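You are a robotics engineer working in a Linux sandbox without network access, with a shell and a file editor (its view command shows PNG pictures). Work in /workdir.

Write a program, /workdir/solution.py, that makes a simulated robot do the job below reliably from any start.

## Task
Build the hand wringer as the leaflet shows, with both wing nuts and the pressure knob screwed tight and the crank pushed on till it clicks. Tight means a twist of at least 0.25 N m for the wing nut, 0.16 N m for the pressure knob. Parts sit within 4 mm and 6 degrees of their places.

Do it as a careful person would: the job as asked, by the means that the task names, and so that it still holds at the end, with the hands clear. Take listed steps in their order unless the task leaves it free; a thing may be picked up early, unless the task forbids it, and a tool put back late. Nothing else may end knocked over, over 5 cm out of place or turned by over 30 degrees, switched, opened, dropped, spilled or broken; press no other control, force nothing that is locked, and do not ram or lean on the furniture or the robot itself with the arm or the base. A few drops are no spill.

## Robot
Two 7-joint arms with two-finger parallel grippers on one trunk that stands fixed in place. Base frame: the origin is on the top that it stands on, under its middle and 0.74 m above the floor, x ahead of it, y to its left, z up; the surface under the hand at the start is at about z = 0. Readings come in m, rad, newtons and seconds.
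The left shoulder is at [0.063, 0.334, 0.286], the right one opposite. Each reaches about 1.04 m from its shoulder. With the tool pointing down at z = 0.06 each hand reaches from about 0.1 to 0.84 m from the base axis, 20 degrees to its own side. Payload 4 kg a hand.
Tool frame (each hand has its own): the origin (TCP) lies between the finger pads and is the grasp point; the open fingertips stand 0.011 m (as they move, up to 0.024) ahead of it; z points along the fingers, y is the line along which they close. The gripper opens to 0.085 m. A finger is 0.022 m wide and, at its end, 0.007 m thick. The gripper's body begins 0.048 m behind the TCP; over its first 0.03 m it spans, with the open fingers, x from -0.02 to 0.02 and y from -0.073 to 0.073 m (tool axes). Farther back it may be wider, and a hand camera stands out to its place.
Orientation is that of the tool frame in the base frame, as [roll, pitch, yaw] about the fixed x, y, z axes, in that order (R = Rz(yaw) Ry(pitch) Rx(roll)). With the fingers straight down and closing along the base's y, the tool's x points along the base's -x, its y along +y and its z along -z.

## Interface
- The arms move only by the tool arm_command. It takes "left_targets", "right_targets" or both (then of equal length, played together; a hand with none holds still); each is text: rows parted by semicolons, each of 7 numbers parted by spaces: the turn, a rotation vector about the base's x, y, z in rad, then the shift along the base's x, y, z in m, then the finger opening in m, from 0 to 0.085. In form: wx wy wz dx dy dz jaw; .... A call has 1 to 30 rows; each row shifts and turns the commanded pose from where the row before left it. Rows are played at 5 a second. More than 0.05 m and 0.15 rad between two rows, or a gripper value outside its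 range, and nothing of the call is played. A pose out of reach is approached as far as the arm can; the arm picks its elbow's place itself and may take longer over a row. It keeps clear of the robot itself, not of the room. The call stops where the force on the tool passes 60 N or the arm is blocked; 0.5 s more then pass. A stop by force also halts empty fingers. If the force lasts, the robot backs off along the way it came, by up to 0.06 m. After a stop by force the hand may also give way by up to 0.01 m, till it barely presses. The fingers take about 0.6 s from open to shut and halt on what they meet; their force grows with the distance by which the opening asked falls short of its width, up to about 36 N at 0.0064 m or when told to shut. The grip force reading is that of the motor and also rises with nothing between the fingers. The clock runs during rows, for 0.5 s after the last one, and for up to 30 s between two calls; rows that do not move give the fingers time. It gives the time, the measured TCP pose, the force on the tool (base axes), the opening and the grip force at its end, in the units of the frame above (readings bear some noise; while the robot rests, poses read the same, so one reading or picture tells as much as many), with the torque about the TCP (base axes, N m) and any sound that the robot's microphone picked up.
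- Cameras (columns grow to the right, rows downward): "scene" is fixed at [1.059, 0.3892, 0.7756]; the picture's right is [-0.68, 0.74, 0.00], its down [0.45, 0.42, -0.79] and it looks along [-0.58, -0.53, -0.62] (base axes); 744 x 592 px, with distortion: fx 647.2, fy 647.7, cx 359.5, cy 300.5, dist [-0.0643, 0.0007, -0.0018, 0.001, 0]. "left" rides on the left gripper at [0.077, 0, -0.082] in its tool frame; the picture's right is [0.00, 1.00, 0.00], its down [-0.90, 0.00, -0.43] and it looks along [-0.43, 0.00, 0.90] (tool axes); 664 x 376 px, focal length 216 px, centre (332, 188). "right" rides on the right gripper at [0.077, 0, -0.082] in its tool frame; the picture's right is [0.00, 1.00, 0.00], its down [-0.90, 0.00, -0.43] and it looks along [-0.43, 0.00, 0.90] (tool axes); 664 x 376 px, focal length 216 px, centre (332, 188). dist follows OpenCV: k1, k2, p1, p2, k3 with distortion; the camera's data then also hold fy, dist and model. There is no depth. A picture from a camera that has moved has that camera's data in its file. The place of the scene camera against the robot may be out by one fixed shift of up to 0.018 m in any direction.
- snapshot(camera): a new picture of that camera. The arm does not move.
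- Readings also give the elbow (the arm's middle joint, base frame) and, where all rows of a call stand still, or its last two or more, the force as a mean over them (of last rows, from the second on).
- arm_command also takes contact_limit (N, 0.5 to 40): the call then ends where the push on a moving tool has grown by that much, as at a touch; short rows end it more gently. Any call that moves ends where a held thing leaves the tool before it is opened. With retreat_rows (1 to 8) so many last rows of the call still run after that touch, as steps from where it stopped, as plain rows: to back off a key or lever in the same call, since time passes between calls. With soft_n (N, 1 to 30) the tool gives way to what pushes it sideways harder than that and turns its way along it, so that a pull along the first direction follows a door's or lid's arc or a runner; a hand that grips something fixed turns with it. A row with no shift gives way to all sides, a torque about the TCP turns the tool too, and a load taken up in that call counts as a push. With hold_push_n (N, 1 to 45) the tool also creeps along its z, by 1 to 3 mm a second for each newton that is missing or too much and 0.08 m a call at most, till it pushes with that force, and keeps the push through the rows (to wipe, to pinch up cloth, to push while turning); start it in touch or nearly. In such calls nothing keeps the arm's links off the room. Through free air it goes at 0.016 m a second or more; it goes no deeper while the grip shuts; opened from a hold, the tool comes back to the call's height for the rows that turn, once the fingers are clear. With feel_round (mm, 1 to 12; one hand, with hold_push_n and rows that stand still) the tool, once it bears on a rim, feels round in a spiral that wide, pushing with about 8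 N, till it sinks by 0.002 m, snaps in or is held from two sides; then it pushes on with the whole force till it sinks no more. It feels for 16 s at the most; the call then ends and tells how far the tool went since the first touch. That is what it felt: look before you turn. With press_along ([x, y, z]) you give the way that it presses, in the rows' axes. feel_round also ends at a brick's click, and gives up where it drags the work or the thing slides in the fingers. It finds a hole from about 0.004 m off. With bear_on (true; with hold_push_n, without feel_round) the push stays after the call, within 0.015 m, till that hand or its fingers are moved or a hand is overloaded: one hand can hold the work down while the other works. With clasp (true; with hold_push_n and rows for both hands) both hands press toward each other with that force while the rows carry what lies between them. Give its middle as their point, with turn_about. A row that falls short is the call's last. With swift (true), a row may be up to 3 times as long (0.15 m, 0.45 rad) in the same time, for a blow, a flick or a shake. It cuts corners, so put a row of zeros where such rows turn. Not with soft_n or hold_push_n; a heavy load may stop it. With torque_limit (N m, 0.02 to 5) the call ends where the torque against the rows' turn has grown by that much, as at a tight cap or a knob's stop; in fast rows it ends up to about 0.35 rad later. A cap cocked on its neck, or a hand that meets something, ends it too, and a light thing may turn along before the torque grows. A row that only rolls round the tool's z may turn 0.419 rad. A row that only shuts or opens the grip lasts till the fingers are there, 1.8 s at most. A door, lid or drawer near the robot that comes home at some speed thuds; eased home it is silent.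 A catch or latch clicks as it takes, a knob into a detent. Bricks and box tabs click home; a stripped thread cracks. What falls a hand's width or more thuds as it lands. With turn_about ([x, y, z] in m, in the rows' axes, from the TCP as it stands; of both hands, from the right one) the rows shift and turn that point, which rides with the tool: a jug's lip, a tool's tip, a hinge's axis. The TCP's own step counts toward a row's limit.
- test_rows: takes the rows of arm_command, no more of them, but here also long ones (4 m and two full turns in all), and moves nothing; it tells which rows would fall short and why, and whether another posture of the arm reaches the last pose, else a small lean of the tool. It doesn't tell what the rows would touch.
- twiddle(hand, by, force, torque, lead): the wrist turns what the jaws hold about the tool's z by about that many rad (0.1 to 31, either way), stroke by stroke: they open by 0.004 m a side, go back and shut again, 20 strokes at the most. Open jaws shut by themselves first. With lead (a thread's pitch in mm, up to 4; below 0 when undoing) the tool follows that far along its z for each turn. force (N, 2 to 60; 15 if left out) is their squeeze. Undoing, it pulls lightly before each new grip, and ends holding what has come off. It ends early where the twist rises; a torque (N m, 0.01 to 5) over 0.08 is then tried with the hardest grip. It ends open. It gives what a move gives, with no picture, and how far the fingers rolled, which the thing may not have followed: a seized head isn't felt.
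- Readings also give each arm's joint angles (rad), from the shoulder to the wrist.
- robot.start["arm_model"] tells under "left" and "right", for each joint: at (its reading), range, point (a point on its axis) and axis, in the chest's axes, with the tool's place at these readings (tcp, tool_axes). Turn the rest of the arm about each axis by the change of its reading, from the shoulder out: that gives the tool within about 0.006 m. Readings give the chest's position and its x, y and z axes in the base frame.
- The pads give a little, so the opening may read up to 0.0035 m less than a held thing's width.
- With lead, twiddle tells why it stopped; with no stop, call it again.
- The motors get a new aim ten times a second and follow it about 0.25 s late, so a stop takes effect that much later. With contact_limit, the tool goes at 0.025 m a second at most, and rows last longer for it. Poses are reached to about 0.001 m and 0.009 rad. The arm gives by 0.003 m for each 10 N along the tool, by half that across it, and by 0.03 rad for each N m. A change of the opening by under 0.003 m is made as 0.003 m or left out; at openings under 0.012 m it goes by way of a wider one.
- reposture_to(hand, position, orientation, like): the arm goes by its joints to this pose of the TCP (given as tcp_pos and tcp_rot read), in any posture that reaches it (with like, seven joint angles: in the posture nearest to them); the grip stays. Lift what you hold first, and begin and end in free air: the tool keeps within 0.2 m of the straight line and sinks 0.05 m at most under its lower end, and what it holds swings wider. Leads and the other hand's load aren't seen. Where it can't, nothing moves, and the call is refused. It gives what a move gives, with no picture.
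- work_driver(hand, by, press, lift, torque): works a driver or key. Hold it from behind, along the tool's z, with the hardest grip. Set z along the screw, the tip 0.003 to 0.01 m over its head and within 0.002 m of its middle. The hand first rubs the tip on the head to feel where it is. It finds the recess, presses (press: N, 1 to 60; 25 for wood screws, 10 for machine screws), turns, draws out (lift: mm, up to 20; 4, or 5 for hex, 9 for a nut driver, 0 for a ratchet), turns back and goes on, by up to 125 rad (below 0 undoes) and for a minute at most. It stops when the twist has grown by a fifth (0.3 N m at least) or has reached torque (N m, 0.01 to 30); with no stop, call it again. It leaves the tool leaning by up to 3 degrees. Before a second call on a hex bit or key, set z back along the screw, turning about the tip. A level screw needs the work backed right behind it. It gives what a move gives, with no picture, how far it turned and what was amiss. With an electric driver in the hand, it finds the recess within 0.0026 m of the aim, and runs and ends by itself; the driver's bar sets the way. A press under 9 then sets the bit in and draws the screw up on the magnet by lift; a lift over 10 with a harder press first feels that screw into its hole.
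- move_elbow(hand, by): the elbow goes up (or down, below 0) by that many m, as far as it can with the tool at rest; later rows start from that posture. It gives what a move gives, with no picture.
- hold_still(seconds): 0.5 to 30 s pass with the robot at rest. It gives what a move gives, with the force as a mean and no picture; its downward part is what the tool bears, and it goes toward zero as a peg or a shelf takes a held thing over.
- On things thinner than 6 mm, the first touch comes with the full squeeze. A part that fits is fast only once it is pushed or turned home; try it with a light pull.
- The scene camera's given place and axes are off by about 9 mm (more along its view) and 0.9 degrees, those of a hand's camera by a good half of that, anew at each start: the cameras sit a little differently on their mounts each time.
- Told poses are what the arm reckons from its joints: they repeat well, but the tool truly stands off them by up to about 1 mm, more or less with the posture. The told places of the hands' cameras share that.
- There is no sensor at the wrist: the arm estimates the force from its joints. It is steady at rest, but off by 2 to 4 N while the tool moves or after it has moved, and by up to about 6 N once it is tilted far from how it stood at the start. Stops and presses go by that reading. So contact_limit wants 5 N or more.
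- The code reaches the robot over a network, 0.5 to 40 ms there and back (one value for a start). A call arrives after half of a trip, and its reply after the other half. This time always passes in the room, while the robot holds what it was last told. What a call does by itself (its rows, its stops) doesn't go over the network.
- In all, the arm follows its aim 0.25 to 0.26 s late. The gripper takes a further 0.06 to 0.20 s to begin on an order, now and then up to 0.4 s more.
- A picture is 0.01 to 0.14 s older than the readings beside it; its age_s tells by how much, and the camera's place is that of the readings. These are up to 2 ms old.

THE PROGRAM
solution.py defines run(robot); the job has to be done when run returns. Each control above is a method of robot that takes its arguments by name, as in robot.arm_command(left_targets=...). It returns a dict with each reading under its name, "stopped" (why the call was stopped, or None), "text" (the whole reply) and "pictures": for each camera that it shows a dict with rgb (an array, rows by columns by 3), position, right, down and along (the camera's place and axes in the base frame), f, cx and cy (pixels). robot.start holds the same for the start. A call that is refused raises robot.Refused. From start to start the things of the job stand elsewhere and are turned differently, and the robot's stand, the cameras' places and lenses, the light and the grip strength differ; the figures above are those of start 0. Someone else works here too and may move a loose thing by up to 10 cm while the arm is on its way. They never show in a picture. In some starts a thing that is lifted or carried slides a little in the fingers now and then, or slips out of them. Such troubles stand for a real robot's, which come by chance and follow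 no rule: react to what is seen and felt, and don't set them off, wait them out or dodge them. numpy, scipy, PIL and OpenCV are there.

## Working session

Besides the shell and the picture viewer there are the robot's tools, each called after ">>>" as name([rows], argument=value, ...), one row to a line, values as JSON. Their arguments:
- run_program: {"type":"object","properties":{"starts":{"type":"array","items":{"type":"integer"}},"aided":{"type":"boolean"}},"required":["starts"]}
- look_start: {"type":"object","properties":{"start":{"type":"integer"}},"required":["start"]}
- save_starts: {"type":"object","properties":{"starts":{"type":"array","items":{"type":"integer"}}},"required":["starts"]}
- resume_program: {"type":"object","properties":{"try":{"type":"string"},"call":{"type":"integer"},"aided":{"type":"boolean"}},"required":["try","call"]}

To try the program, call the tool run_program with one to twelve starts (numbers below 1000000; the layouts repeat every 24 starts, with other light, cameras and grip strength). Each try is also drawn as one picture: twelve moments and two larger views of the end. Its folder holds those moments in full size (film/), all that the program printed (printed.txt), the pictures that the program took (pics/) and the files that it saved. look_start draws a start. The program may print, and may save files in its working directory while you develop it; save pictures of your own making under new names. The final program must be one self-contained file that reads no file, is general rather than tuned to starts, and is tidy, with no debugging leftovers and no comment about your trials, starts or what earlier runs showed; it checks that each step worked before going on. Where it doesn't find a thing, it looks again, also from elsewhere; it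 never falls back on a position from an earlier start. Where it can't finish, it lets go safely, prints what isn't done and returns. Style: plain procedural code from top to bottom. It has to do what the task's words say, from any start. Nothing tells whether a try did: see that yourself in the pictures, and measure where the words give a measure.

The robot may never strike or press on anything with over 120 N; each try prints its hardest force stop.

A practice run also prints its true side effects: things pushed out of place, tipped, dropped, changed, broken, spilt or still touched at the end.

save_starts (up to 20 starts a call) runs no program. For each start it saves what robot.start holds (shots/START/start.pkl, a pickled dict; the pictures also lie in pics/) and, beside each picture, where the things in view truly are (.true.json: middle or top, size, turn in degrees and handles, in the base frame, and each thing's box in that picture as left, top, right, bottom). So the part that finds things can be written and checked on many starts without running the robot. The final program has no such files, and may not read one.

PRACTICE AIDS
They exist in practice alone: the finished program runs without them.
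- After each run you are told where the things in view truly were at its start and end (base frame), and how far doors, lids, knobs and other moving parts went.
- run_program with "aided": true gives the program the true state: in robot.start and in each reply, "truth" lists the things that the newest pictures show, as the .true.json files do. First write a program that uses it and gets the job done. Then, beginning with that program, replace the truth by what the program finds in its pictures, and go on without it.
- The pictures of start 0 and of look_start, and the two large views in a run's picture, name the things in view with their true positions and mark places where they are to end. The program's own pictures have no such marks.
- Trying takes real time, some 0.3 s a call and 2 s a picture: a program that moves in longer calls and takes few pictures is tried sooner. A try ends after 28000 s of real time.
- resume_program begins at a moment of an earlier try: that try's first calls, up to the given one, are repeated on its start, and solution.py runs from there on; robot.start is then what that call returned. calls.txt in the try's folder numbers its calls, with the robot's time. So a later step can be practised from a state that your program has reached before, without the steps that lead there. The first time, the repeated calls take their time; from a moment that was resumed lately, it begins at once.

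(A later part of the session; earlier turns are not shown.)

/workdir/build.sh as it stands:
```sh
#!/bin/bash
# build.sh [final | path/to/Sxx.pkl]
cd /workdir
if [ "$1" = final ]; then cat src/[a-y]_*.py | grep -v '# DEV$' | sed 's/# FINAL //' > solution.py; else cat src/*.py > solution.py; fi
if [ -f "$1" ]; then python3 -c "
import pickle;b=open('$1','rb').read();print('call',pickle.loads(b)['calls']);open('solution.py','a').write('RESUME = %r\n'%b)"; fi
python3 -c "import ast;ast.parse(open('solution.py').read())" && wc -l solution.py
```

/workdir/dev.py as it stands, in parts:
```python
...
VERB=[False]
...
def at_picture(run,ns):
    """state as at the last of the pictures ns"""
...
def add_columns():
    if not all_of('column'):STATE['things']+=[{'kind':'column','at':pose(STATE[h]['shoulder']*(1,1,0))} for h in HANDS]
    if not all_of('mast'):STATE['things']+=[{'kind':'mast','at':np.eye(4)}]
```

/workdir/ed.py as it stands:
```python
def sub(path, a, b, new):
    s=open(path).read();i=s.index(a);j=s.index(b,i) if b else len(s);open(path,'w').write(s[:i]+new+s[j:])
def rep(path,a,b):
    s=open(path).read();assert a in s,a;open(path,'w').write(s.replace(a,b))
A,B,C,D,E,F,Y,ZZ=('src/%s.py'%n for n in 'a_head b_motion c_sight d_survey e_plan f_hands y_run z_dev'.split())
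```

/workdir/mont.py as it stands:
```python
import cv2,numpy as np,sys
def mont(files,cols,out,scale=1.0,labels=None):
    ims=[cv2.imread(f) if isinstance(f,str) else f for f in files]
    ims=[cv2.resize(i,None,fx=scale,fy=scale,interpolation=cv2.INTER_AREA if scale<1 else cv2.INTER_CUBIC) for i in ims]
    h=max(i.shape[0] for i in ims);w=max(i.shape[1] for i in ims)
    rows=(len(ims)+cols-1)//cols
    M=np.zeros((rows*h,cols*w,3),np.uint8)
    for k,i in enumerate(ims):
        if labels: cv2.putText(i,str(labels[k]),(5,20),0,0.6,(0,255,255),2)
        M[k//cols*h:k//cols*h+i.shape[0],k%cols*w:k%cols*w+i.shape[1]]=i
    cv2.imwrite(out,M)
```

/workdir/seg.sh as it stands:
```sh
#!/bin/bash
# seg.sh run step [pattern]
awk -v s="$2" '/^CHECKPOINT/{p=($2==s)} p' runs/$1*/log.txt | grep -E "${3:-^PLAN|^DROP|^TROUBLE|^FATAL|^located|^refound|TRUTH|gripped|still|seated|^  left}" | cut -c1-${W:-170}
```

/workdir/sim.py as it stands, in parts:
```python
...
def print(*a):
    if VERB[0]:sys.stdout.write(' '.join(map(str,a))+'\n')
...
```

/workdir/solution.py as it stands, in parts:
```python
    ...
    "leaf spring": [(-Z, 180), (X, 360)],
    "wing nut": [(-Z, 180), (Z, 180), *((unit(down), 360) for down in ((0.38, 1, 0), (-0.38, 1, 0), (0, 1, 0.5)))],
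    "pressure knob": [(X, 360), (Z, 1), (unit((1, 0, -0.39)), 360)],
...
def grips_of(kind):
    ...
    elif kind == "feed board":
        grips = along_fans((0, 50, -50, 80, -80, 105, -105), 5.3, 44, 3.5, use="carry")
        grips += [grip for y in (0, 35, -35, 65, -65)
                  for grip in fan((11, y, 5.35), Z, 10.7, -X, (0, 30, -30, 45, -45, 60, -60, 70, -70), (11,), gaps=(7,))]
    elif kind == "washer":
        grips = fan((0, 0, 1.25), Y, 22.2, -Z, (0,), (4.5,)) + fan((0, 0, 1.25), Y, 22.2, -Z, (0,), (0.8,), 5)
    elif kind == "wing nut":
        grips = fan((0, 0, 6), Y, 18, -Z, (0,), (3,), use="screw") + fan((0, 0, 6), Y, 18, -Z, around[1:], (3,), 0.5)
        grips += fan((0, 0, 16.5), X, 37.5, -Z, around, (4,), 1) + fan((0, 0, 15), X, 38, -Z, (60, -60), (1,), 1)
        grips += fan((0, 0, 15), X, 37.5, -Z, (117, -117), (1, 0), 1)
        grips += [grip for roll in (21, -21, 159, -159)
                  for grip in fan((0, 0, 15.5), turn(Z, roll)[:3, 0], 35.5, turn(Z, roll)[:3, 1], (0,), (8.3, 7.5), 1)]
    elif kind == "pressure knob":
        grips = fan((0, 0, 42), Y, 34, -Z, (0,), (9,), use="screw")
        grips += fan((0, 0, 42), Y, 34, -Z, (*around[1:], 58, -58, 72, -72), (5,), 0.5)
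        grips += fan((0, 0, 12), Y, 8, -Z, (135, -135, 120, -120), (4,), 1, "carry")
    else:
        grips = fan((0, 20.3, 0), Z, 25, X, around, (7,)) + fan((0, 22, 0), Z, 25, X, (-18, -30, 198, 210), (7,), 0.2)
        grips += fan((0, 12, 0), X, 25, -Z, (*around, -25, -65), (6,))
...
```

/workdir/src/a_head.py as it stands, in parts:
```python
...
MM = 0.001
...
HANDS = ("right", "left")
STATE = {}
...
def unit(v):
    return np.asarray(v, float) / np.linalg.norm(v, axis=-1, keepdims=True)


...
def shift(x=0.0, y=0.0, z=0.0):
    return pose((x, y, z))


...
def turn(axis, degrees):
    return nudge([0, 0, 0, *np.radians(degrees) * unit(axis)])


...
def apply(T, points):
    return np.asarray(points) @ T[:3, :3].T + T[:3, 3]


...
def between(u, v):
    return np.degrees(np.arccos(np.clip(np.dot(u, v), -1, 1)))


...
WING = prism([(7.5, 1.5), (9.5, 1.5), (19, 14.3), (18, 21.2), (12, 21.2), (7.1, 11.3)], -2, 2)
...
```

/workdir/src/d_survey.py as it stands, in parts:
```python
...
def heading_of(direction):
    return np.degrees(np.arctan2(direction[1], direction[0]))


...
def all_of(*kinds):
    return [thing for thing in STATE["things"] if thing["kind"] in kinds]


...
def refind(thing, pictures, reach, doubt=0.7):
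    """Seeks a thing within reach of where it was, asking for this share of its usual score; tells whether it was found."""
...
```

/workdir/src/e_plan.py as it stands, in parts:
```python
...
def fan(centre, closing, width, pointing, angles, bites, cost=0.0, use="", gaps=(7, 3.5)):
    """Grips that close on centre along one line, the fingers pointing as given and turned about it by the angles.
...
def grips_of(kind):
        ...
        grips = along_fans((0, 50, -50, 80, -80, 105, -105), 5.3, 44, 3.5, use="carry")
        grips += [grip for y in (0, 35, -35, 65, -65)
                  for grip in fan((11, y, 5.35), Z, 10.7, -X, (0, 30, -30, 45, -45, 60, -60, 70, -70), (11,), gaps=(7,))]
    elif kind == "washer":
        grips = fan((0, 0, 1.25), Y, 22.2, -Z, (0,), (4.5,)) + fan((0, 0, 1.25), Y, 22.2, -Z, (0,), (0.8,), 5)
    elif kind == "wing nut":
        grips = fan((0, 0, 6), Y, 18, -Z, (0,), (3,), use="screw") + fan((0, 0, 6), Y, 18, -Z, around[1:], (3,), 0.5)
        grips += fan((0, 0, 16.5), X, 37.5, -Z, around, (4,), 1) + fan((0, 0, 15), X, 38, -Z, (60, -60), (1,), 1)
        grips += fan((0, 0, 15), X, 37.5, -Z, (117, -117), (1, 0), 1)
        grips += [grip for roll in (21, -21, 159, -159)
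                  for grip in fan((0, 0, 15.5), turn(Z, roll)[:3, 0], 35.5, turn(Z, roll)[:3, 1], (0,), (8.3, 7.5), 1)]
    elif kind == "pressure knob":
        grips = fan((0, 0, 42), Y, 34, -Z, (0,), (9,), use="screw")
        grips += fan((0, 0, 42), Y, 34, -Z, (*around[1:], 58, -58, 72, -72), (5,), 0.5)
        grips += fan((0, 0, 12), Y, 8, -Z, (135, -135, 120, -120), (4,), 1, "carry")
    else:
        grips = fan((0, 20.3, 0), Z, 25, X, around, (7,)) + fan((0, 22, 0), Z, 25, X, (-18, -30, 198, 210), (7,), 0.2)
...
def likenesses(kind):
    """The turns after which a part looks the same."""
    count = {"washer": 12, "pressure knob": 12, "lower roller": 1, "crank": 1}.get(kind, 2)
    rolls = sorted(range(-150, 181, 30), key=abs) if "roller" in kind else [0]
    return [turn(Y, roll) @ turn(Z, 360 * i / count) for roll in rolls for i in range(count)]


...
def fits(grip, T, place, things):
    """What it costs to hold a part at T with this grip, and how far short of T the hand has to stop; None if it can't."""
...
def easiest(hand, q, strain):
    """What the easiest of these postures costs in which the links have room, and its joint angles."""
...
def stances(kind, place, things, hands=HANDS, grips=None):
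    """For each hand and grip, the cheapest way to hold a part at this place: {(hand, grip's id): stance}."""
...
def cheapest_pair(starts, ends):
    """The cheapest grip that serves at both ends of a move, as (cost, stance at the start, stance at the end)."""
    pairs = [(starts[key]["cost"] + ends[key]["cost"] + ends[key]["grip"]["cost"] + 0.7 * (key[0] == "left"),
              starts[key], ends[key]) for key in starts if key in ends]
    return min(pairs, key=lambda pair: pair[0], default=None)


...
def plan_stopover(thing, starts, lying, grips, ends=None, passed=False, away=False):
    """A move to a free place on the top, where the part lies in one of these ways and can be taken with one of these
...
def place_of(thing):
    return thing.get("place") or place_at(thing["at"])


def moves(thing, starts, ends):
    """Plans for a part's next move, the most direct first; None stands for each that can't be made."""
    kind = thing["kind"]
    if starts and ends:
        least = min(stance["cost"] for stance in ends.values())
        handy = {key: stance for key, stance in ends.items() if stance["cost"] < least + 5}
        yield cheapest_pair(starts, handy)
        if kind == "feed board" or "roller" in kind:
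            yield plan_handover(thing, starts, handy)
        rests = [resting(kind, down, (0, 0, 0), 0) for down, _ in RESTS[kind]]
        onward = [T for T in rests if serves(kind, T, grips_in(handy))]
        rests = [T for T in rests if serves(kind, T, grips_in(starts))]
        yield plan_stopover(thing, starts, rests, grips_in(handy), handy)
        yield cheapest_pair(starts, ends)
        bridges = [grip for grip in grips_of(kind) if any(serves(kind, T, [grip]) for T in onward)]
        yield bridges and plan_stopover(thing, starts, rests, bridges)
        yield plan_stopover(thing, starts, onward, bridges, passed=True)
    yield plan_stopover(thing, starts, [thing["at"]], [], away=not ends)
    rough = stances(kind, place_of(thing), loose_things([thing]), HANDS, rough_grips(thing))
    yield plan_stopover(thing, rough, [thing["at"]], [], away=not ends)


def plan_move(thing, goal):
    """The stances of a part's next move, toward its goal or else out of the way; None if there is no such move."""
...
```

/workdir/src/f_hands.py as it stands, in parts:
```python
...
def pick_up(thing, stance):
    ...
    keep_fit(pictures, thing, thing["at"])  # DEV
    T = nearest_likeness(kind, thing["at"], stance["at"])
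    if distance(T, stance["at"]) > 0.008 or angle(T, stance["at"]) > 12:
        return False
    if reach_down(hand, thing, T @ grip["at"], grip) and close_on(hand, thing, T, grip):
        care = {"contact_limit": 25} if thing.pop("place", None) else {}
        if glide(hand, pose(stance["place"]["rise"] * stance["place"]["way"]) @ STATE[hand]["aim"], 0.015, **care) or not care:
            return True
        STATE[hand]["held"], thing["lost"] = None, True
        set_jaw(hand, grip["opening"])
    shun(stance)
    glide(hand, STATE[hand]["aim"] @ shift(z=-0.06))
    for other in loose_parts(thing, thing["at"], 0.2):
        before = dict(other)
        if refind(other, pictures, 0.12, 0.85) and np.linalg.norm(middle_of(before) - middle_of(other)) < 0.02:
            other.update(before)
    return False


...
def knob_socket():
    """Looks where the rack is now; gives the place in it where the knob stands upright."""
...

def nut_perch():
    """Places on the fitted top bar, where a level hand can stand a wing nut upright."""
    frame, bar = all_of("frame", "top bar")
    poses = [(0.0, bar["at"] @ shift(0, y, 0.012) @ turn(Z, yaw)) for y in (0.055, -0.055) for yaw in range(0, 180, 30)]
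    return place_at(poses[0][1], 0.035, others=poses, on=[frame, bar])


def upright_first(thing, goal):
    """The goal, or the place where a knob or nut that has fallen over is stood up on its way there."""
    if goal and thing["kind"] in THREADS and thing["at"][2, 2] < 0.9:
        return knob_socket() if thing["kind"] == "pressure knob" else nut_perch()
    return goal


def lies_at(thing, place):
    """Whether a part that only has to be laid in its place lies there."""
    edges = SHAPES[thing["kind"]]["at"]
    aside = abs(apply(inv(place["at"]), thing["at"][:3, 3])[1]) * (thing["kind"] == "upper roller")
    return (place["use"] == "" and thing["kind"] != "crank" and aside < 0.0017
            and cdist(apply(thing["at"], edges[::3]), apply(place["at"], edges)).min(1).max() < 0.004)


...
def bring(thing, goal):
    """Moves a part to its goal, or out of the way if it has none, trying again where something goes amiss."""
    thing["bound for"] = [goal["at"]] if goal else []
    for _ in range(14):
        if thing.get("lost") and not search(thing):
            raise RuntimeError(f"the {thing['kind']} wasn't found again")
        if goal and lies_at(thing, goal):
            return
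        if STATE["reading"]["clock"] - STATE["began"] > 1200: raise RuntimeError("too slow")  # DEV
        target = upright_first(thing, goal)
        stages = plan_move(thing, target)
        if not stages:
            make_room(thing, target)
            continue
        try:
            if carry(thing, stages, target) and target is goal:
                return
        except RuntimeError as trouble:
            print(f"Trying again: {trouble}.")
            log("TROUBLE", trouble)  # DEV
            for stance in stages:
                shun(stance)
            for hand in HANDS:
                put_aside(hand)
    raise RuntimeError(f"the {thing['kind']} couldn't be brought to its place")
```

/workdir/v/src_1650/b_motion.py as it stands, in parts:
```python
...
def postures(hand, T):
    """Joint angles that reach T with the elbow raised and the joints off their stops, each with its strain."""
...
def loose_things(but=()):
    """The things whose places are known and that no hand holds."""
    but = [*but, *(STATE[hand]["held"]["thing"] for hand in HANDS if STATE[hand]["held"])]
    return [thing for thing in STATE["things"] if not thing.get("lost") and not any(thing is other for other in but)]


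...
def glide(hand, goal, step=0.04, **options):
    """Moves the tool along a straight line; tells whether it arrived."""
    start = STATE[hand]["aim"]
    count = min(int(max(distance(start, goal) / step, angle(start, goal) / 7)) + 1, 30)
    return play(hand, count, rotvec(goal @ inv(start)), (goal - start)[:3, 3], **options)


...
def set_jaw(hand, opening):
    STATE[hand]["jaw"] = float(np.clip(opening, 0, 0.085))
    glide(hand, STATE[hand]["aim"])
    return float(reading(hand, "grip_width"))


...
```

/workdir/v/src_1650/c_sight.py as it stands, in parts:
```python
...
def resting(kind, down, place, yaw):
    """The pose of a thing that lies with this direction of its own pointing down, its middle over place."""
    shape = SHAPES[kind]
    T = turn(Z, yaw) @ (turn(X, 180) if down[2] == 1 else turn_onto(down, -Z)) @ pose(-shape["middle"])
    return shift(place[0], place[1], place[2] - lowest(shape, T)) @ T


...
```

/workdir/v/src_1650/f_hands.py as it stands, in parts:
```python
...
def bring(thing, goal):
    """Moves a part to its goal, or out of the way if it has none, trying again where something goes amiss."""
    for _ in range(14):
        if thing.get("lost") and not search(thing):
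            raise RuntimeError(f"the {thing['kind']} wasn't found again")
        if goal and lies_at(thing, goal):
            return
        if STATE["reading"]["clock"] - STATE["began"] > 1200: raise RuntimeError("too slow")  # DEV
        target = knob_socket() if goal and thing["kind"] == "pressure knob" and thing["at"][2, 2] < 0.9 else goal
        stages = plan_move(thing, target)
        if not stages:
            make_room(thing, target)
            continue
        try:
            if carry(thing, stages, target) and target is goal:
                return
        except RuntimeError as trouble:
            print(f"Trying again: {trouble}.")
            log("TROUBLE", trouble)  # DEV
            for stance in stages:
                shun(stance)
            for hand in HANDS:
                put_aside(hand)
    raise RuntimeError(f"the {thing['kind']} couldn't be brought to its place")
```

```bash
cd /workdir; cat > e.py <<'E'
from ed import *
rep(F,'''        STATE[hand]["held"], thing["lost"] = None, True
        set_jaw(hand, grip["opening"])
''','''        glide(hand, STATE[hand]["held"]["taken"], 0.015, contact_limit=14)
        STATE[hand]["held"], thing["lost"] = None, True
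        set_jaw(hand, grip["opening"])
''')
E
python3 e.py; ./build.sh; cat v/layouts | tr '\n' ' '; sed -n '/^def load_survey/,/^def ray/p' dev.py | cut -c1-220; cat > t33.py <<'E'
from dev import *
import time
VERB[0]=True
for run,ns in (('021_start75',[139,140]),('021_start75',[125,126]),('021_start73',[143,144]),('021_start73',[145,146])):
    P=at_picture(run,ns);add_columns();nut=min(all_of('wing nut'),key=lambda t:abs(t['at'][2,2]))
    t=time.time();VERB[0]=False;ok=refind(nut,P,0.12,0.85);print(run,ns,ok,nut['at'][2,:3],nut['score'],nut['usual'],time.time()-t)
    if ok and any(b.get('fitted') for b in all_of('top bar')):
        t=time.time();st=plan_move(nut,nut_perch());print([(s['hand'],round(s['cost'],1),s['at'][:3,3],(s['at']@s['grip']['at'])[:3,2]) for s in st or []],time.time()-t)
E
python3 t33.py
```

```text
2360 solution.py
019_start48 019_start49 019_start50 019_start51 019_start52 019_start53 019_start54 019_start55 020_start56 020_start57 020_start58 020_start59 020_start60 020_start61 020_start62 020_start64 020_start66 020_start67 020_start70 020_start71 007_start39 007_start41 007_start44 007_start45 def load_survey(run):
    boot(0);P=[loadpic(run,k) for k in range(18)]
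    for h,k in(('right',9),('left',17)):
        d=pickle.load(open(glob.glob(f'runs/{run}*/P%03d.pkl'%k)[0],'rb'));STATE[h]['mount']=d['state']['mount']
    STATE['things']=d['state']['things'][:1];return P
def ray(p,u,v):
021_start75 [139, 140] True [ 0.    -0.894 -0.447] 1.9458003499534975 1.9380503226961627 1.2265841960906982Traceback (most recent call last):
  File "/workdir/t33.py", line 8, in <module>
    t=time.time();st=plan_move(nut,nut_perch());print([(s['hand'],round(s['cost'],1),s['at'][:3,3],(s['at']@s['grip']['at'])[:3,2]) for s in st or []],time.time()-t)
                     ~~~~~~~~~^^^^^^^^^^^^^^^^^
  File "/workdir/src/e_plan.py", line 301, in plan_move
    ends = stances(kind, goal, things) if goal else {}
           ~~~~~~~^^^^^^^^^^^^^^^^^^^^
  File "/workdir/src/e_plan.py", line 149, in stances
    one == hand and angle(B, end) < 25 and distance(B, end) < 0.03 for one, B in STATE["mishaps"])
                                                                                 ~~~~~^^^^^^^^^^^
KeyError: 'mishaps'
```

```bash
cd /workdir; sed -i "s/add_columns();nut/add_columns();STATE['mishaps']=[];nut/" t33.py; python3 t33.py; grep -h CHECKPOINT runs/021_start75*/log.txt | sed -n 10,15p; W=130 ./seg.sh 021_start75 11 '^PLAN|^DROP|^TROUBLE|^FATAL|arm_command.*NOTE'|head -5;  W=130 ./seg.sh 021_start75 12 '^PLAN|^DROP|^TROUBLE|^FATAL'|head -5; W=130 ./seg.sh 021_start73 11 '^PLAN|^DROP|^TROUBLE|^FATAL'|head -5
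```

```text
021_start75 [139, 140] True [ 0.    -0.894 -0.447] 1.9458003499534975 1.9380503226961627 1.3440914154052734
[('right', np.float64(0.6), array([ 0.257, -0.549,  0.012]), array([-0.002, -0.007, -1.   ])), ('right', np.float64(0.6), array([ 0.262, -0.551,  0.013]), array([-0.002, -0.007, -1.   ]))] 8.235412120819092
021_start75 [125, 126] True [-0.355 -0.935 -0.   ] 2.3348618368719216 1.9380503226961627 1.2741475105285645
[('right', np.float64(0.5), array([ 0.259, -0.554,  0.008]), array([-0.003,  0.001, -1.   ])), ('right', np.float64(0.5), array([ 0.254, -0.551,  0.009]), array([-0.003, -0.002, -1.   ]))] 7.819220304489136
021_start73 [143, 144] False [0.005 0.001 1.   ] 1.850401518830167 1.850401518830167 1.442903757095337
021_start73 [145, 146] True [ 0.    -0.894 -0.447] 1.8475105539175338 2.00925696005665 1.6396920680999756
[('right', np.float64(0.6), array([ 0.348, -0.415,  0.014]), array([-0., -0., -1.])), ('right', np.float64(0.1), array([ 0.469, -0.323,  0.013]), array([-0., -0., -1.]))] 10.62364935874939
CHECKPOINT 9 calls 333 clock 752.8 cpu 198
CHECKPOINT 10 calls 393 clock 925.0 cpu 237
CHECKPOINT 11 calls 434 clock 1059.6 cpu 275
CHECKPOINT 12 calls 623 clock 1559.9 cpu 339
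CHECKPOINT 13 calls 777 clock 1964.8 cpu 376
CHECKPOINT 14 calls 913 clock 2308.2 cpu 400
PLAN wing nut [('right', 0.0, 0.0), ('right', 0.0, 0.0)] screw [ 0.  0. -1.] [ 0.     0.    27.393] 
DROP wing nut 7.0 [ 0.462 -0.329  0.2  ] in frame [ 0.136 -0.039  0.2  ]
449 arm_command {} 1108.2  NOTE heard: thud
TROUBLE the wing nut slipped out of the fingers
PLAN wing nut [('right', 0.6, 0.0), ('right', 0.6, 0.0)] rough [-0.347 -0.938  0.006] [ 5.679 19.76  12.506] [ 0.259 -0.549  0.009
PLAN wing nut [('right', 2.3, 0.0), ('right', 2.4, 0.0)]  [ 0.     0.866 -0.5  ] [  0.    -18.96   25.946] [ 0.26 -0.56  0.  ]
PLAN wing nut [('right', 2.3, 0.0), ('right', 2.4, 0.0)]  [ 0.     0.866 -0.5  ] [  0.    -18.96   25.946] [ 0.26 -0.56  0.  ]
PLAN wing nut [('right', 2.2, 0.0), ('right', 2.4, 0.0)]  [ 0.     0.866 -0.5  ] [  0.    -18.96   25.946] [ 0.26 -0.56  0.  ]
PLAN wing nut [('right', 2.2, 0.0), ('right', 2.4, 0.0)]  [ 0.     0.866 -0.5  ] [  0.    -18.96   25.946] [ 0.26 -0.56  0.  ]
PLAN wing nut [('right', 2.3, 0.0), ('right', 2.4, 0.0)]  [ 0.     0.866 -0.5  ] [  0.    -18.96   25.946] [ 0.26 -0.56  0.  ]
PLAN wing nut [('right', 1.0, 0.0), ('right', 0.6, 0.0)] screw [ 0.  0. -1.] [ 0.     0.    27.393] 
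PLAN wing nut [('right', 0.7, 0.0), ('right', 0.1, 0.0)] rough [0.    0.995 0.1  ] [ -0.01  -21.545   8.548] [ 0.464 -0.31   0.01 
PLAN wing nut [('right', 0.9, 0.0), ('right', 2.3, 0.0)]  [ 0.     0.866 -0.5  ] [  0.    -18.96   25.946] [ 0.46 -0.32  0.  ]
PLAN wing nut [('right', 0.8, 0.0), ('right', 2.3, 0.0)]  [ 0.     0.866 -0.5  ] [  0.    -18.96   25.946] [ 0.46 -0.32  0.  ]
PLAN wing nut [('right', 0.8, 0.0), ('right', 2.3, 0.0)]  [ 0.     0.866 -0.5  ] [  0.    -18.96   25.946] [ 0.46 -0.32  0.  ]
```

```bash
cd /workdir; cat > t34.py <<'E'
from dev import *
P=at_picture('021_start75',[125,126]);add_columns();STATE['mishaps']=[];nut=min(all_of('wing nut'),key=lambda t:abs(t['at'][2,2]));refind(nut,P,0.12,0.85)
G=grips_of('wing nut');idx={id(g):i for i,g in enumerate(G)}
th=loose_things([nut]);pl=nut_perch()
ends=stances('wing nut',pl,th);starts=stances('wing nut',place_of(nut),th)
for name,S in(('starts',starts),('ends',ends)):
    print(name,[(k[0][0],idx[k[1]],round(s['cost'],1)) for k,s in S.items()][:60].__repr__().replace('np.float64',''))
for i in {idx[k[1]] for k in starts}:
    g=G[i];print(i,g['at'][:3,2],g['width'],[fits(g,T@l,pl,th) is not None for _,T in pl['poses'] for l in likenesses('wing nut')].count(True),[len(postures(h,T@l@g['at'])[0])>0 for _,T in pl['poses'] for l in likenesses('wing nut') for h in HANDS].count(True))
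E
python3 t34.py
```

```text
starts [('r', 100, (0.5)), ('r', 101, (0.5)), ('r', 102, (0.5)), ('r', 103, (0.5)), ('r', 108, (0.5)), ('r', 109, (0.5)), ('r', 110, (0.5)), ('r', 111, (0.5))]
ends [('r', 0, (0.5)), ('l', 0, (0.5)), ('r', 1, (0.5)), ('l', 1, (0.5)), ('r', 2, (0.5)), ('l', 2, (0.5)), ('r', 3, (0.5)), ('l', 3, (0.5)), ('r', 32, (0.0)), ('l', 32, (0.0)), ('r', 33, (0.0)), ('l', 33, (0.0)), ('r', 34, (0.0)), ('l', 34, (0.0)), ('r', 35, (0.0)), ('l', 35, (0.0)), ('r', 36, (1.3)), ('l', 36, (1.3)), ('r', 37, (1.3)), ('l', 37, (1.3)), ('r', 38, (1.3)), ('l', 38, (1.3)), ('r', 39, (1.3)), ('l', 39, (1.3)), ('r', 60, (1.3)), ('l', 60, (1.3)), ('r', 61, (1.3)), ('l', 61, (1.3)), ('r', 62, (1.3)), ('l', 62, (1.3)), ('r', 63, (1.3)), ('l', 63, (1.3)), ('r', 64, (2.8)), ('l', 64, (2.3)), ('r', 65, (2.8)), ('l', 65, (2.3)), ('r', 66, (2.8)), ('l', 66, (2.8)), ('r', 67, (2.8)), ('l', 67, (2.8)), ('r', 68, (2.8)), ('l', 68, (2.3)), ('r', 69, (2.8)), ('l', 69, (2.3)), ('r', 70, (2.8)), ('l', 70, (2.8)), ('r', 71, (2.8)), ('l', 71, (2.8))]
100 [0.358 0.934 0.   ] 0.035500000000000004 2 24
101 [0.358 0.934 0.   ] 0.035500000000000004 2 24
102 [0.358 0.934 0.   ] 0.035500000000000004 0 24
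103 [0.358 0.934 0.   ] 0.035500000000000004 0 24
108 [-0.358 -0.934  0.   ] 0.035500000000000004 2 24
109 [-0.358 -0.934  0.   ] 0.035500000000000004 2 24
110 [-0.358 -0.934  0.   ] 0.035500000000000004 0 24
111 [-0.358 -0.934  0.   ] 0.035500000000000004 0 24
```

```bash
cd /workdir; sed -n '/^def fingertip/,/^def depth_in/p' src/a_head.py | head -50; cat >> t34.py <<'E'
bar=all_of('top bar')[0];print(all_of('frame')[0]['at'][:3,3],heading_of(bar['at'][:3,0]))
for i in (100,101,102):
  g=G[i]
  for x,y in ((0,55),(14,55),(-14,55),(14,-60),(-14,-60),(17,-35)):
    row=''
    for yaw in range(0,360,15):
        T=bar['at']@shift(x*MM,y*MM,0.012)@turn(Z,yaw);f=fits(g,T,pl,th);q,s=postures('right',T@g['at']);e=easiest('right',q,s)[1] is not None if len(q) else False
        row+=('B' if e else 'f' if not len(q) else 'F') if f else ('r' if e else '.')
    print(i,x,y,row)
E
python3 t34.py | tail -19
```

```text
def fingertip(opening):
    """How far the fingertips stand ahead of the TCP: they swing forward as they close."""
    return np.sqrt(0.0575 ** 2 - (opening / 2 - 0.0055) ** 2) - 0.033


@functools.cache
def hand_shape(opening_mm, count):
    """So many pieces of the hand, in its tool frame: first the fingers, then the palm, the camera and the wrist."""
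    half, tip = opening_mm / 2, fingertip(opening_mm * MM) / MM
    pad = box(-11, 11, half, half + 7, tip - 37.5, tip)
    back = box(-11, 11, half + 3, half + 13, tip - 39, tip - 6)
    elbow = -68 - 0.25 * opening_mm
    outer = np.vstack([box(-13.5, 13.5, half + 1, half + 22, tip - 45, tip - 38),
                       box(-13.5, 13.5, half + 20, half + 32, tip - 56, tip - 46),
                       box(-13.5, 13.5, 52, 64 + opening_mm / 12, elbow - 10, elbow + 3)])
    inner = np.vstack([box(-19.5, 19.5, half + 1, half + 13, tip - 52, tip - 41), box(-19.5, 19.5, 6, 20, -92, -82)])
    pieces = [p * (1, side, 1) for p in (pad, back, outer, inner) for side in (1, -1)]
    pieces += [np.vstack([box(-15, 15, -20, 20, -50, -47), box(-19, 19, -42, 42, -90, -70)]),
               lathe([(34, -88), (38, -100), (38, -160)], sides=10), box(-56, -30, -20, 20, -128, -75),
               prism([(62, -86), (84, -76), (98, -105), (40, -130), (36, -115)], -22, 22),
               lathe([(47, -160), (47, -330)], sides=10), box(40, 88, -46, 46, -208, -158)]
    return make_shape([("hand", p) for p in pieces[:count]], spacing=5)


def hand_model(opening, whole=True):
    return hand_shape(round(min(max(float(opening), 0), 0.085) / MM), 14 if whole else 9)


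def depth_in(shape, points, reach):
[ 0.326 -0.291  0.   ] -0.004861463415244718
100 0 55 rrrrrr.ff...rrrrr..f....
100 14 55 rrrrrrffff..rrrrr.......
100 -14 55 rrrrrrr.....rrr...ff....
100 14 -60 rrrrr.ffff.rrrrrr......r
100 -14 -60 rrrrr.....rrrrrrr......r
100 17 -35 rrrrr.ff...rrrrrr......r
101 0 55 rrrrrr.ff...rrrrr..f....
101 14 55 rrrrrrffff..rrrrr.......
101 -14 55 rrrrrrr.....rrrr..ff....
101 14 -60 rrrrr.ffff.rrrrrr......r
101 -14 -60 rrrrr.....rrrrrrr......r
101 17 -35 rrrrr.ff...rrrrrr......r
102 0 55 rrrrrr.f....rrrrr..f....
102 14 55 rrrrrrffff..rrrrr.......
102 -14 55 rrrrrrr.....rrr...ff....
102 14 -60 rrrrr.ffff.rrrrrr......r
102 -14 -60 rrrrr.....rrrrrrr......r
102 17 -35 rrrrr.ff...rrrrrr......r
```

```bash
cd /workdir; cat > e.py <<'E'
from ed import *
sub(F,"def nut_perch():","def lies_at","")
rep(F,'''        target = upright_first(thing, goal)
''','''        target = knob_socket() if goal and thing["kind"] == "pressure knob" and thing["at"][2, 2] < 0.9 else goal
''')
rep(E,'''        yield cheapest_pair(starts, ends)
''','''        yield cheapest_pair(starts, ends)
        if kind == "wing nut" and thing["at"][2, 2] < 0.5:
            # Let go on the rim of its foot, a fallen nut tips upright by itself.
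            yield plan_stopover(thing, starts, [turn(turn(Z, roll)[:3, 0], 33) for roll in (0, 21, -21)], [])
''')
rep(E,"(117, -117), (1, 0), 1)","(117, -117), (3.6, 2.8), 1)")
E
python3 e.py; ./build.sh; sed -i 's/nut_perch()/goal_of("wing nut",1)/' t33.py; cat >> t33.py <<'E'
T=resting('wing nut',unit((0,1,.5)),(0,0,0),0);print(apply(T,(0,0,15)),apply(T,(19,0,16.5)),WING)
E
python3 t33.py
```

```text
2349 solution.py
021_start75 [139, 140] True [ 0.    -0.894 -0.447] 1.9458003499534975 1.9380503226961627 1.3247885704040527
[('right', np.float64(0.6), array([ 0.257, -0.549,  0.012]), array([-0.002, -0.007, -1.   ])), ('right', np.float64(0.6), array([ 0.262, -0.551,  0.013]), array([-0.002, -0.007, -1.   ]))] 6.13835334777832
021_start75 [125, 126] True [-0.355 -0.935 -0.   ] 2.3348618368719216 1.9380503226961627 1.2961549758911133
[('right', np.float64(0.5), array([ 0.259, -0.554,  0.008]), array([-0.003,  0.001, -1.   ])), ('right', np.float64(2.1), array([ 0.258, -0.565,  0.005]), array([ 0.301,  0.783, -0.545]))] 0.7005572319030762
021_start73 [143, 144] False [0.005 0.001 1.   ] 1.850401518830167 1.850401518830167 1.4165871143341064
021_start73 [145, 146] True [ 0.    -0.894 -0.447] 1.8475105539175338 2.00925696005665 1.469233512878418
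[('right', np.float64(0.6), array([ 0.348, -0.415,  0.014]), array([-0., -0., -1.])), ('right', np.float64(0.1), array([ 0.469, -0.323,  0.013]), array([-0., -0., -1.]))] 3.3569908142089844
[ 0.    13.407 -6.695] [19.    14.749 -7.366] [[ 7.5 -2.   1.5]
 [ 7.5  2.   1.5]
 [ 9.5 -2.   1.5]
 [ 9.5  2.   1.5]
 [19.  -2.  14.3]
 [19.   2.  14.3]
 [18.  -2.  21.2]
 [18.   2.  21.2]
 [12.  -2.  21.2]
 [12.   2.  21.2]
 [ 7.1 -2.  11.3]
 [ 7.1  2.  11.3]]
```

```bash
cd /workdir; cat > e.py <<'E'
from ed import *
sub(E,'''        if kind == "wing nut" and thing["at"][2, 2] < 0.5:''','''        bridges =''','''        # A fallen nut is stood up as far as the hand can lean; let go on the rim of its foot, it tips upright.
        for tilt in range(33, int(between(thing["at"][:3, 2], Z)) - 20, 30) if kind == "wing nut" else ():
            yield plan_stopover(thing, starts, [turn(turn(Z, roll)[:3, 0], tilt) for roll in (0, 21, -21)], [])
''')
rep(E,"fan((0, 0, 15), X, 37.5, -Z, (117, -117), (3.6, 2.8), 1)","fan((0, 0, 17.5), X, 37.5, -Z, (117, -117), (4.4, 3.4, 2.4), 1)")
E
python3 e.py; ./build.sh; python3 t33.py | head -7; ./build.sh runs/021_start75*/S12.pkl;  W=130 ./seg.sh 021_start75 12 '^[0-9]+ |^PLAN' | head -3; head -3 runs/021_start75*/calls.txt; ls -d runs/021*
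```

```text
2349 solution.py
021_start75 [139, 140] True [ 0.    -0.894 -0.447] 1.9458003499534975 1.9380503226961627 1.242316484451294
[('right', np.float64(0.6), array([ 0.257, -0.549,  0.012]), array([-0.002, -0.007, -1.   ])), ('right', np.float64(1.8), array([ 0.26 , -0.569,  0.008]), array([ 0.   ,  0.809, -0.588]))] 5.996746063232422
021_start75 [125, 126] True [-0.355 -0.935 -0.   ] 2.3348618368719216 1.9380503226961627 1.119755506515503
[('right', np.float64(0.5), array([ 0.259, -0.554,  0.008]), array([-0.003,  0.001, -1.   ])), ('right', np.float64(2.1), array([ 0.258, -0.565,  0.005]), array([ 0.301,  0.783, -0.545]))] 0.6227049827575684
021_start73 [143, 144] False [0.005 0.001 1.   ] 1.850401518830167 1.850401518830167 1.2970116138458252
021_start73 [145, 146] True [ 0.    -0.894 -0.447] 1.8475105539175338 2.00925696005665 1.4243416786193848
[('right', np.float64(0.6), array([ 0.348, -0.415,  0.014]), array([-0., -0., -1.])), ('right', np.float64(0.1), array([ 0.469, -0.323,  0.013]), array([-0., -0., -1.]))] 3.3725831508636475
call 623
2350 solution.py
624 arm_command {} 1561.6 
625 reposture_to {'hand': 'right'} 1568.4 
626 snapshot {'camera': 'right'} None 
1 5.4 s reposture_to
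2 10.8 s reposture_to
3 15.2 s reposture_to
runs/021_start72
runs/021_start73
runs/021_start74
runs/021_start75
runs/021_start76
runs/021_start77
runs/021_start78
runs/021_start79
runs/021_start87
runs/021_start89
runs/021_start92
runs/021_start93
```

>>> resume_program(try="021_start75", call=623, aided=true)

```text
start 75: the program ran to its end; ended at 2471 s after 469 calls; force stops 0; side effects: none; picture: runs/022_start75/film.png
truly, at the start (base frame, m): drip pan middle [0.279, 0.227, 0.011], turned -18.0 degrees; lower bearing middle [0.438, -0.159, 0.013], turned 102.0 degrees; upper bearing middle [0.473, -0.446, 0.013], turned -7.0 degrees; lower bearing middle [0.22, -0.389, 0.013], turned -97.0 degrees; upper bearing middle [0.428, -0.078, 0.013], turned 158.0 degrees; lower roller middle [0.393, -0.539, 0.026], turned 90.0 degrees; upper roller middle [0.41, -0.619, 0.026], turned 90.0 degrees; leaf spring middle [0.275, 0.072, 0.01], turned -169.0 degrees; top bar middle [0.254, -0.802, 0.01], turned 82.0 degrees; wringer washer middle [0.462, -0.372, 0.017], turned 84.0 degrees; wringer washer middle [0.468, -0.318, 0.017], turned 84.0 degrees; feed board middle [0.337, -0.012, 0.006], turned -177.0 degrees; wing nut middle [0.537, -0.203, 0.011], turned -82.0 degrees; wing nut middle [0.521, -0.139, 0.011], turned 25.0 degrees; pressure knob middle [0.345, -0.09, 0.017], turned 51.0 degrees; wringer crank middle [0.56, 0.022, 0.012], turned 38.0 degrees
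truly, at the end (base frame, m): drip pan middle [0.325, -0.288, 0.027], turned -90.0 degrees; lower bearing middle [0.325, -0.402, 0.069], turned 90.0 degrees; upper bearing middle [0.324, -0.178, 0.127], turned 90.0 degrees; lower bearing middle [0.326, -0.179, 0.069], turned 90.0 degrees; upper bearing middle [0.324, -0.402, 0.127], turned -90.0 degrees; lower roller middle [0.325, -0.275, 0.078], turned 0.0 degrees; upper roller middle [0.324, -0.292, 0.118], turned -180.0 degrees; leaf spring middle [0.326, -0.291, 0.149], turned 90.0 degrees; top bar middle [0.325, -0.289, 0.175], turned -91.0 degrees; wringer washer middle [0.454, -0.411, 0.001], turned 103.0 degrees; wringer washer middle [0.488, -0.294, 0.009], turned -147.0 degrees; feed board middle [0.38, -0.291, 0.086], turned -90.0 degrees; wing nut middle [0.25, -0.559, 0.008], turned -90.0 degrees; wing nut middle [0.521, -0.139, 0.011], turned 25.0 degrees; pressure knob middle [0.325, -0.289, 0.185], turned -57.0 degrees; wringer crank middle [0.324, -0.11, 0.052], turned 180.0 degrees
FATAL the wing nut couldn't be brought to its place
```

```bash
cd /workdir; W=175 ./seg.sh 022_start75 12 '^PLAN|^TROUBLE|^FATAL|^located|^refound|TRUTH|gripped|still|seated|^  left|stopped' | head -30
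```

```text
refound wing nut 2.22 moved [-0.294 -1.058 -0.798] 21.4 low -0.2
PLAN wing nut [('right', 0.6, 0.0), ('right', 1.9, 0.0)]  [ 0.    -0.891  0.454] [ 0.    16.53   9.077] [ 0.269 -0.56   0.008]
refound wing nut 1.80 moved [-0.216  0.051 -1.221] 1.2 low -1.5
  TRUTH 164 est-true [ 0.367 -0.14  -1.113] yaw 165.9 -15.0 tilt 125 true in frame [ -72.219 -267.335    7.68 ]
  gripped wing nut 38.1 of 37.5 31.6
PLAN wing nut [('right', 0.6, 0.0), ('right', 2.4, 0.0)]  [ 0.    -0.866 -0.5  ] [ 0.    18.96  25.946] [ 0.26 -0.56  0.  ]
refound wing nut 2.10 moved [-8.73  -0.619 -5.882] 179.5 low -1.4
  TRUTH 166 est-true [ 1.27   0.381 -1.05 ] yaw 91.6 -89.0 tilt 125 true in frame [ -76.225 -270.328    7.678]
PLAN wing nut [('right', 0.6, 0.0), ('right', 1.9, 0.0)]  [0.    0.891 0.454] [  0.    -17.421   8.623] [ 0.269 -0.56   0.008]
refound wing nut 2.15 moved [-0.052  0.079 -0.376] 0.5 low -1.8
  TRUTH 168 est-true [ 1.217  0.46  -1.426] yaw 91.2 -89.0 tilt 125 true in frame [ -76.225 -270.328    7.678]
  gripped wing nut 38.1 of 37.5 31.7
PLAN wing nut [('right', 0.6, 0.0), ('right', 2.4, 0.0)]  [ 0.    -0.866 -0.5  ] [ 0.    18.96  25.946] [ 0.26 -0.56  0.  ]
refound wing nut 2.10 moved [-9.099 -0.319 -5.164] 57.0 low -0.5
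  TRUTH 170 est-true [ 0.901 -0.319 -0.332] yaw 89.8 -91.0 tilt 125 true in frame [ -76.223 -269.328    7.679]
PLAN wing nut [('right', 0.7, 0.0), ('right', 1.9, 0.0)]  [ 0.    -0.891  0.454] [ 0.    18.312  8.169] [ 0.269 -0.56   0.008]
refound wing nut 2.18 moved [-0.078  0.328 -0.681] 1.5 low -1.1
  TRUTH 172 est-true [ 0.822  0.009 -1.013] yaw 90.1 -91.0 tilt 125 true in frame [ -76.223 -269.328    7.679]
  gripped wing nut 38.1 of 37.5 31.8
PLAN wing nut [('right', 0.6, 0.0), ('right', 2.4, 0.0)]  [ 0.     0.866 -0.5  ] [  0.    -18.96   25.946] [ 0.26 -0.56  0.  ]
refound wing nut 2.05 moved [-10.925  -0.111  -4.899] 179.1 low -0.3
  TRUTH 174 est-true [ 1.075 -0.111 -0.068] yaw 89.0 -93.0 tilt 125 true in frame [ -78.223 -269.324    7.68 ]
PLAN wing nut [('right', 0.7, 0.0), ('right', 1.9, 0.0)]  [ 0.    -0.891  0.454] [ 0.    16.53   9.077] [ 0.269 -0.56   0.008]
refound wing nut 2.13 moved [ 0.287  0.259 -1.152] 1.0 low -1.6
  TRUTH 176 est-true [ 1.362  0.148 -1.22 ] yaw 88.5 -93.0 tilt 125 true in frame [ -78.223 -269.324    7.68 ]
  gripped wing nut 38.1 of 37.5 31.9
PLAN wing nut [('right', 0.6, 0.0), ('right', 2.4, 0.0)]  [ 0.     0.866 -0.5  ] [  0.    -18.96   25.946] [ 0.26 -0.56  0.  ]
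refound wing nut 2.10 moved [-7.039 -0.082 -5.861] 179.6 low -1.4
  TRUTH 178 est-true [ 0.961 -0.082 -1.029] yaw 89.7 -90.0 tilt 125 true in frame [ -74.223 -269.332    7.678]
PLAN wing nut [('right', 0.6, 0.0), ('right', 1.9, 0.0)]  [0.    0.891 0.454] [  0.    -17.421   8.623] [ 0.269 -0.56   0.008]
```

```bash
cd /workdir; cat > e.py <<'E'
from ed import *
rep(A,"(0, 1, 0.5)))],","(0, 1, 0.7)))],")
rep(E,""" + fan((0, 0, 15), X, 38, -Z, (60, -60), (1,), 1)
        grips += fan((0, 0, 17.5), X, 37.5, -Z, (117, -117), (4.4, 3.4, 2.4), 1)
""",""" + fan((0, 0, 8), X, 38, -Z, (90, -90), (2.6, 1.6, 0.6), 1)
""")
sub(E,'''        # A fallen nut is stood up''','''        bridges =''','''        if kind == "wing nut" and thing["at"][2, 2] < 0.5:
            # Let go on the rim of its foot, a fallen nut tips upright; one on its head is first laid on its side.
            for tilt in (33, 120)[:1 + (thing["at"][2, 2] < -0.8)]:
                yield plan_stopover(thing, starts, [turn(turn(Z, roll)[:3, 0], tilt) for roll in (0, 21, -21)], [])
''')
E
python3 e.py; ./build.sh; python3 t33.py | head -7; ./build.sh runs/021_start75*/S12.pkl; echo "_fit=fit
def fit(k,s):
    if k!='wing nut': raise SystemExit
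    _fit(k,s)" >> solution.py; sed -i 's/raise SystemExit/return/' solution.py
```

```text
2349 solution.py
021_start75 [139, 140] True [-0.    -0.819 -0.573] 2.0684236020171145 1.9380503226961627 1.2151594161987305
[('right', np.float64(0.8), array([ 0.257, -0.55 ,  0.013]), array([ 0.141,  0.556, -0.819])), ('right', np.float64(2.1), array([ 0.26 , -0.566,  0.005]), array([ 0.   ,  0.839, -0.545]))] 1.7466390132904053
021_start75 [125, 126] True [-0.355 -0.935 -0.   ] 2.3348618368719216 1.9380503226961627 1.1872422695159912
[('right', np.float64(0.5), array([ 0.259, -0.554,  0.008]), array([-0.003,  0.001, -1.   ])), ('right', np.float64(2.1), array([ 0.258, -0.565,  0.005]), array([ 0.301,  0.783, -0.545]))] 0.6078038215637207
021_start73 [143, 144] False [0.005 0.001 1.   ] 1.850401518830167 1.850401518830167 1.0867719650268555
021_start73 [145, 146] True [ 0.055 -0.864 -0.501] 1.8397185216773853 2.00925696005665 1.4579393863677979
[('right', np.float64(0.6), array([ 0.348, -0.415,  0.014]), array([-0.,  0., -1.])), ('right', np.float64(0.1), array([ 0.469, -0.323,  0.013]), array([-0.,  0., -1.]))] 3.262190580368042
call 623
2350 solution.py
```

>>> resume_program(try="021_start75", call=623, aided=true)

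```text
start 75: the program ran to its end; ended at 1932 s after 153 calls; force stops 0; side effects: none; picture: runs/023_start75/film.png
truly, at the start (base frame, m): drip pan middle [0.279, 0.227, 0.011], turned -18.0 degrees; lower bearing middle [0.438, -0.159, 0.013], turned 102.0 degrees; upper bearing middle [0.473, -0.446, 0.013], turned -7.0 degrees; lower bearing middle [0.22, -0.389, 0.013], turned -97.0 degrees; upper bearing middle [0.428, -0.078, 0.013], turned 158.0 degrees; lower roller middle [0.393, -0.539, 0.026], turned 90.0 degrees; upper roller middle [0.41, -0.619, 0.026], turned 90.0 degrees; leaf spring middle [0.275, 0.072, 0.01], turned -169.0 degrees; top bar middle [0.254, -0.802, 0.01], turned 82.0 degrees; wringer washer middle [0.462, -0.372, 0.017], turned 84.0 degrees; wringer washer middle [0.468, -0.318, 0.017], turned 84.0 degrees; feed board middle [0.337, -0.012, 0.006], turned -177.0 degrees; wing nut middle [0.537, -0.203, 0.011], turned -82.0 degrees; wing nut middle [0.521, -0.139, 0.011], turned 25.0 degrees; pressure knob middle [0.345, -0.09, 0.017], turned 51.0 degrees; wringer crank middle [0.56, 0.022, 0.012], turned 38.0 degrees
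truly, at the end (base frame, m): drip pan middle [0.325, -0.288, 0.027], turned -90.0 degrees; lower bearing middle [0.325, -0.403, 0.069], turned 90.0 degrees; upper bearing middle [0.324, -0.178, 0.125], turned 90.0 degrees; lower bearing middle [0.325, -0.178, 0.069], turned 90.0 degrees; upper bearing middle [0.325, -0.402, 0.127], turned -90.0 degrees; lower roller middle [0.326, -0.273, 0.078], turned 0.0 degrees; upper roller middle [0.324, -0.29, 0.117], turned -180.0 degrees; leaf spring middle [0.326, -0.291, 0.149], turned 90.0 degrees; top bar middle [0.325, -0.29, 0.175], turned -90.0 degrees; wringer washer middle [0.454, -0.411, 0.001], turned 103.0 degrees; wringer washer middle [0.488, -0.294, 0.009], turned -147.0 degrees; feed board middle [0.337, -0.012, 0.006], turned -177.0 degrees; wing nut middle [0.306, -0.178, 0.188], turned -49.0 degrees; wing nut middle [0.521, -0.139, 0.011], turned 25.0 degrees; pressure knob middle [0.345, -0.09, 0.017], turned 51.0 degrees; wringer crank middle [0.56, 0.022, 0.012], turned 38.0 degrees
The wringer is built.
```

```bash
cd /workdir; W=175 ./seg.sh 023_start75 12 '^PLAN|^TROUBLE|^FATAL|^located|^refound|TRUTH|gripped|still|seated|^  left|stopped' | head -24
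```

```text
refound wing nut 2.28 moved [-0.567 -1.255 -1.147] 29.9 low -0.0
PLAN wing nut [('right', 2.3, 0.0), ('right', 2.1, 0.0)]  [ 0.  1. -0.] [  0.    -20.293   8.   ] [ 0.26  -0.566  0.005]
refound wing nut 2.11 moved [-0.045  0.069 -0.867] 0.3 low -0.9
  TRUTH 164 est-true [ 0.265 -0.32  -1.109] yaw 165.3 -15.0 tilt 125 true in frame [ -72.219 -267.335    7.68 ]
  gripped wing nut 38.1 of 38.0 31.9
PLAN wing nut [('right', 0.2, 0.0), ('right', 1.3, 0.0)]  [ 0.     0.707 -0.707] [  0.    -13.401  29.901] [ 0.26 -0.56  0.  ]
refound wing nut 2.07 moved [ -0.92  -10.581  -4.115] 175.3 low -1.0
  TRUTH 166 est-true [ 1.08  -0.581 -1.323] yaw 175.1 175.0 tilt 0 true in frame [ -68.24  -279.347   10.662]
PLAN wing nut [('right', 0.5, 0.0), ('right', 0.0, 0.0)] screw [ 0.  0. -1.] [ 0.     0.    27.393] 
refound wing nut 2.36 moved [-0.152  0.246 -0.206] 0.3 low -1.2
  TRUTH 168 est-true [ 0.928 -0.335 -1.529] yaw 174.9 175.0 tilt 0 true in frame [ -68.24  -279.347   10.662]
  gripped wing nut 17.8 of 18.0 32.0
  TRUTH 170 est-true [ 0.753 -0.3   -1.607] yaw -38.2 -38.0 tilt 0 true in frame [-20.424 112.296 214.16 ]
675 arm_command {'contact_limit': 12} 1665.5 stopped in row 3 (right hand): the force on the tool changed by as much as was asked; the commanded pose now lies on the row's lin
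  left 6.7 slack 0.0105
753 arm_command {'torque_limit': 0.42} 1895.2 stopped in row 26 (right hand): the torque grew by the amount asked; the commanded pose is now the measured one
763 arm_command {'torque_limit': 0.42} 1909.4 stopped in row 4 (right hand): the torque grew by the amount asked; the commanded pose is now the measured one
  TRUTH 172 est-true [ 0.376 -0.136 -0.846] yaw -52.6 -49.0 tilt 0 true in frame [-19.437 112.329 188.16 ]
  seated wing nut [-0.217  0.036 -2.487] 0.4 0.74
```

```bash
cd /workdir; ./build.sh; tail -1 solution.py | cut -c1-60; grep -c '^DROPS = True' solution.py
```

```text
2349 solution.py
        for w in (min(0.085, held["width"] + 0.006), STATE[h
0
```

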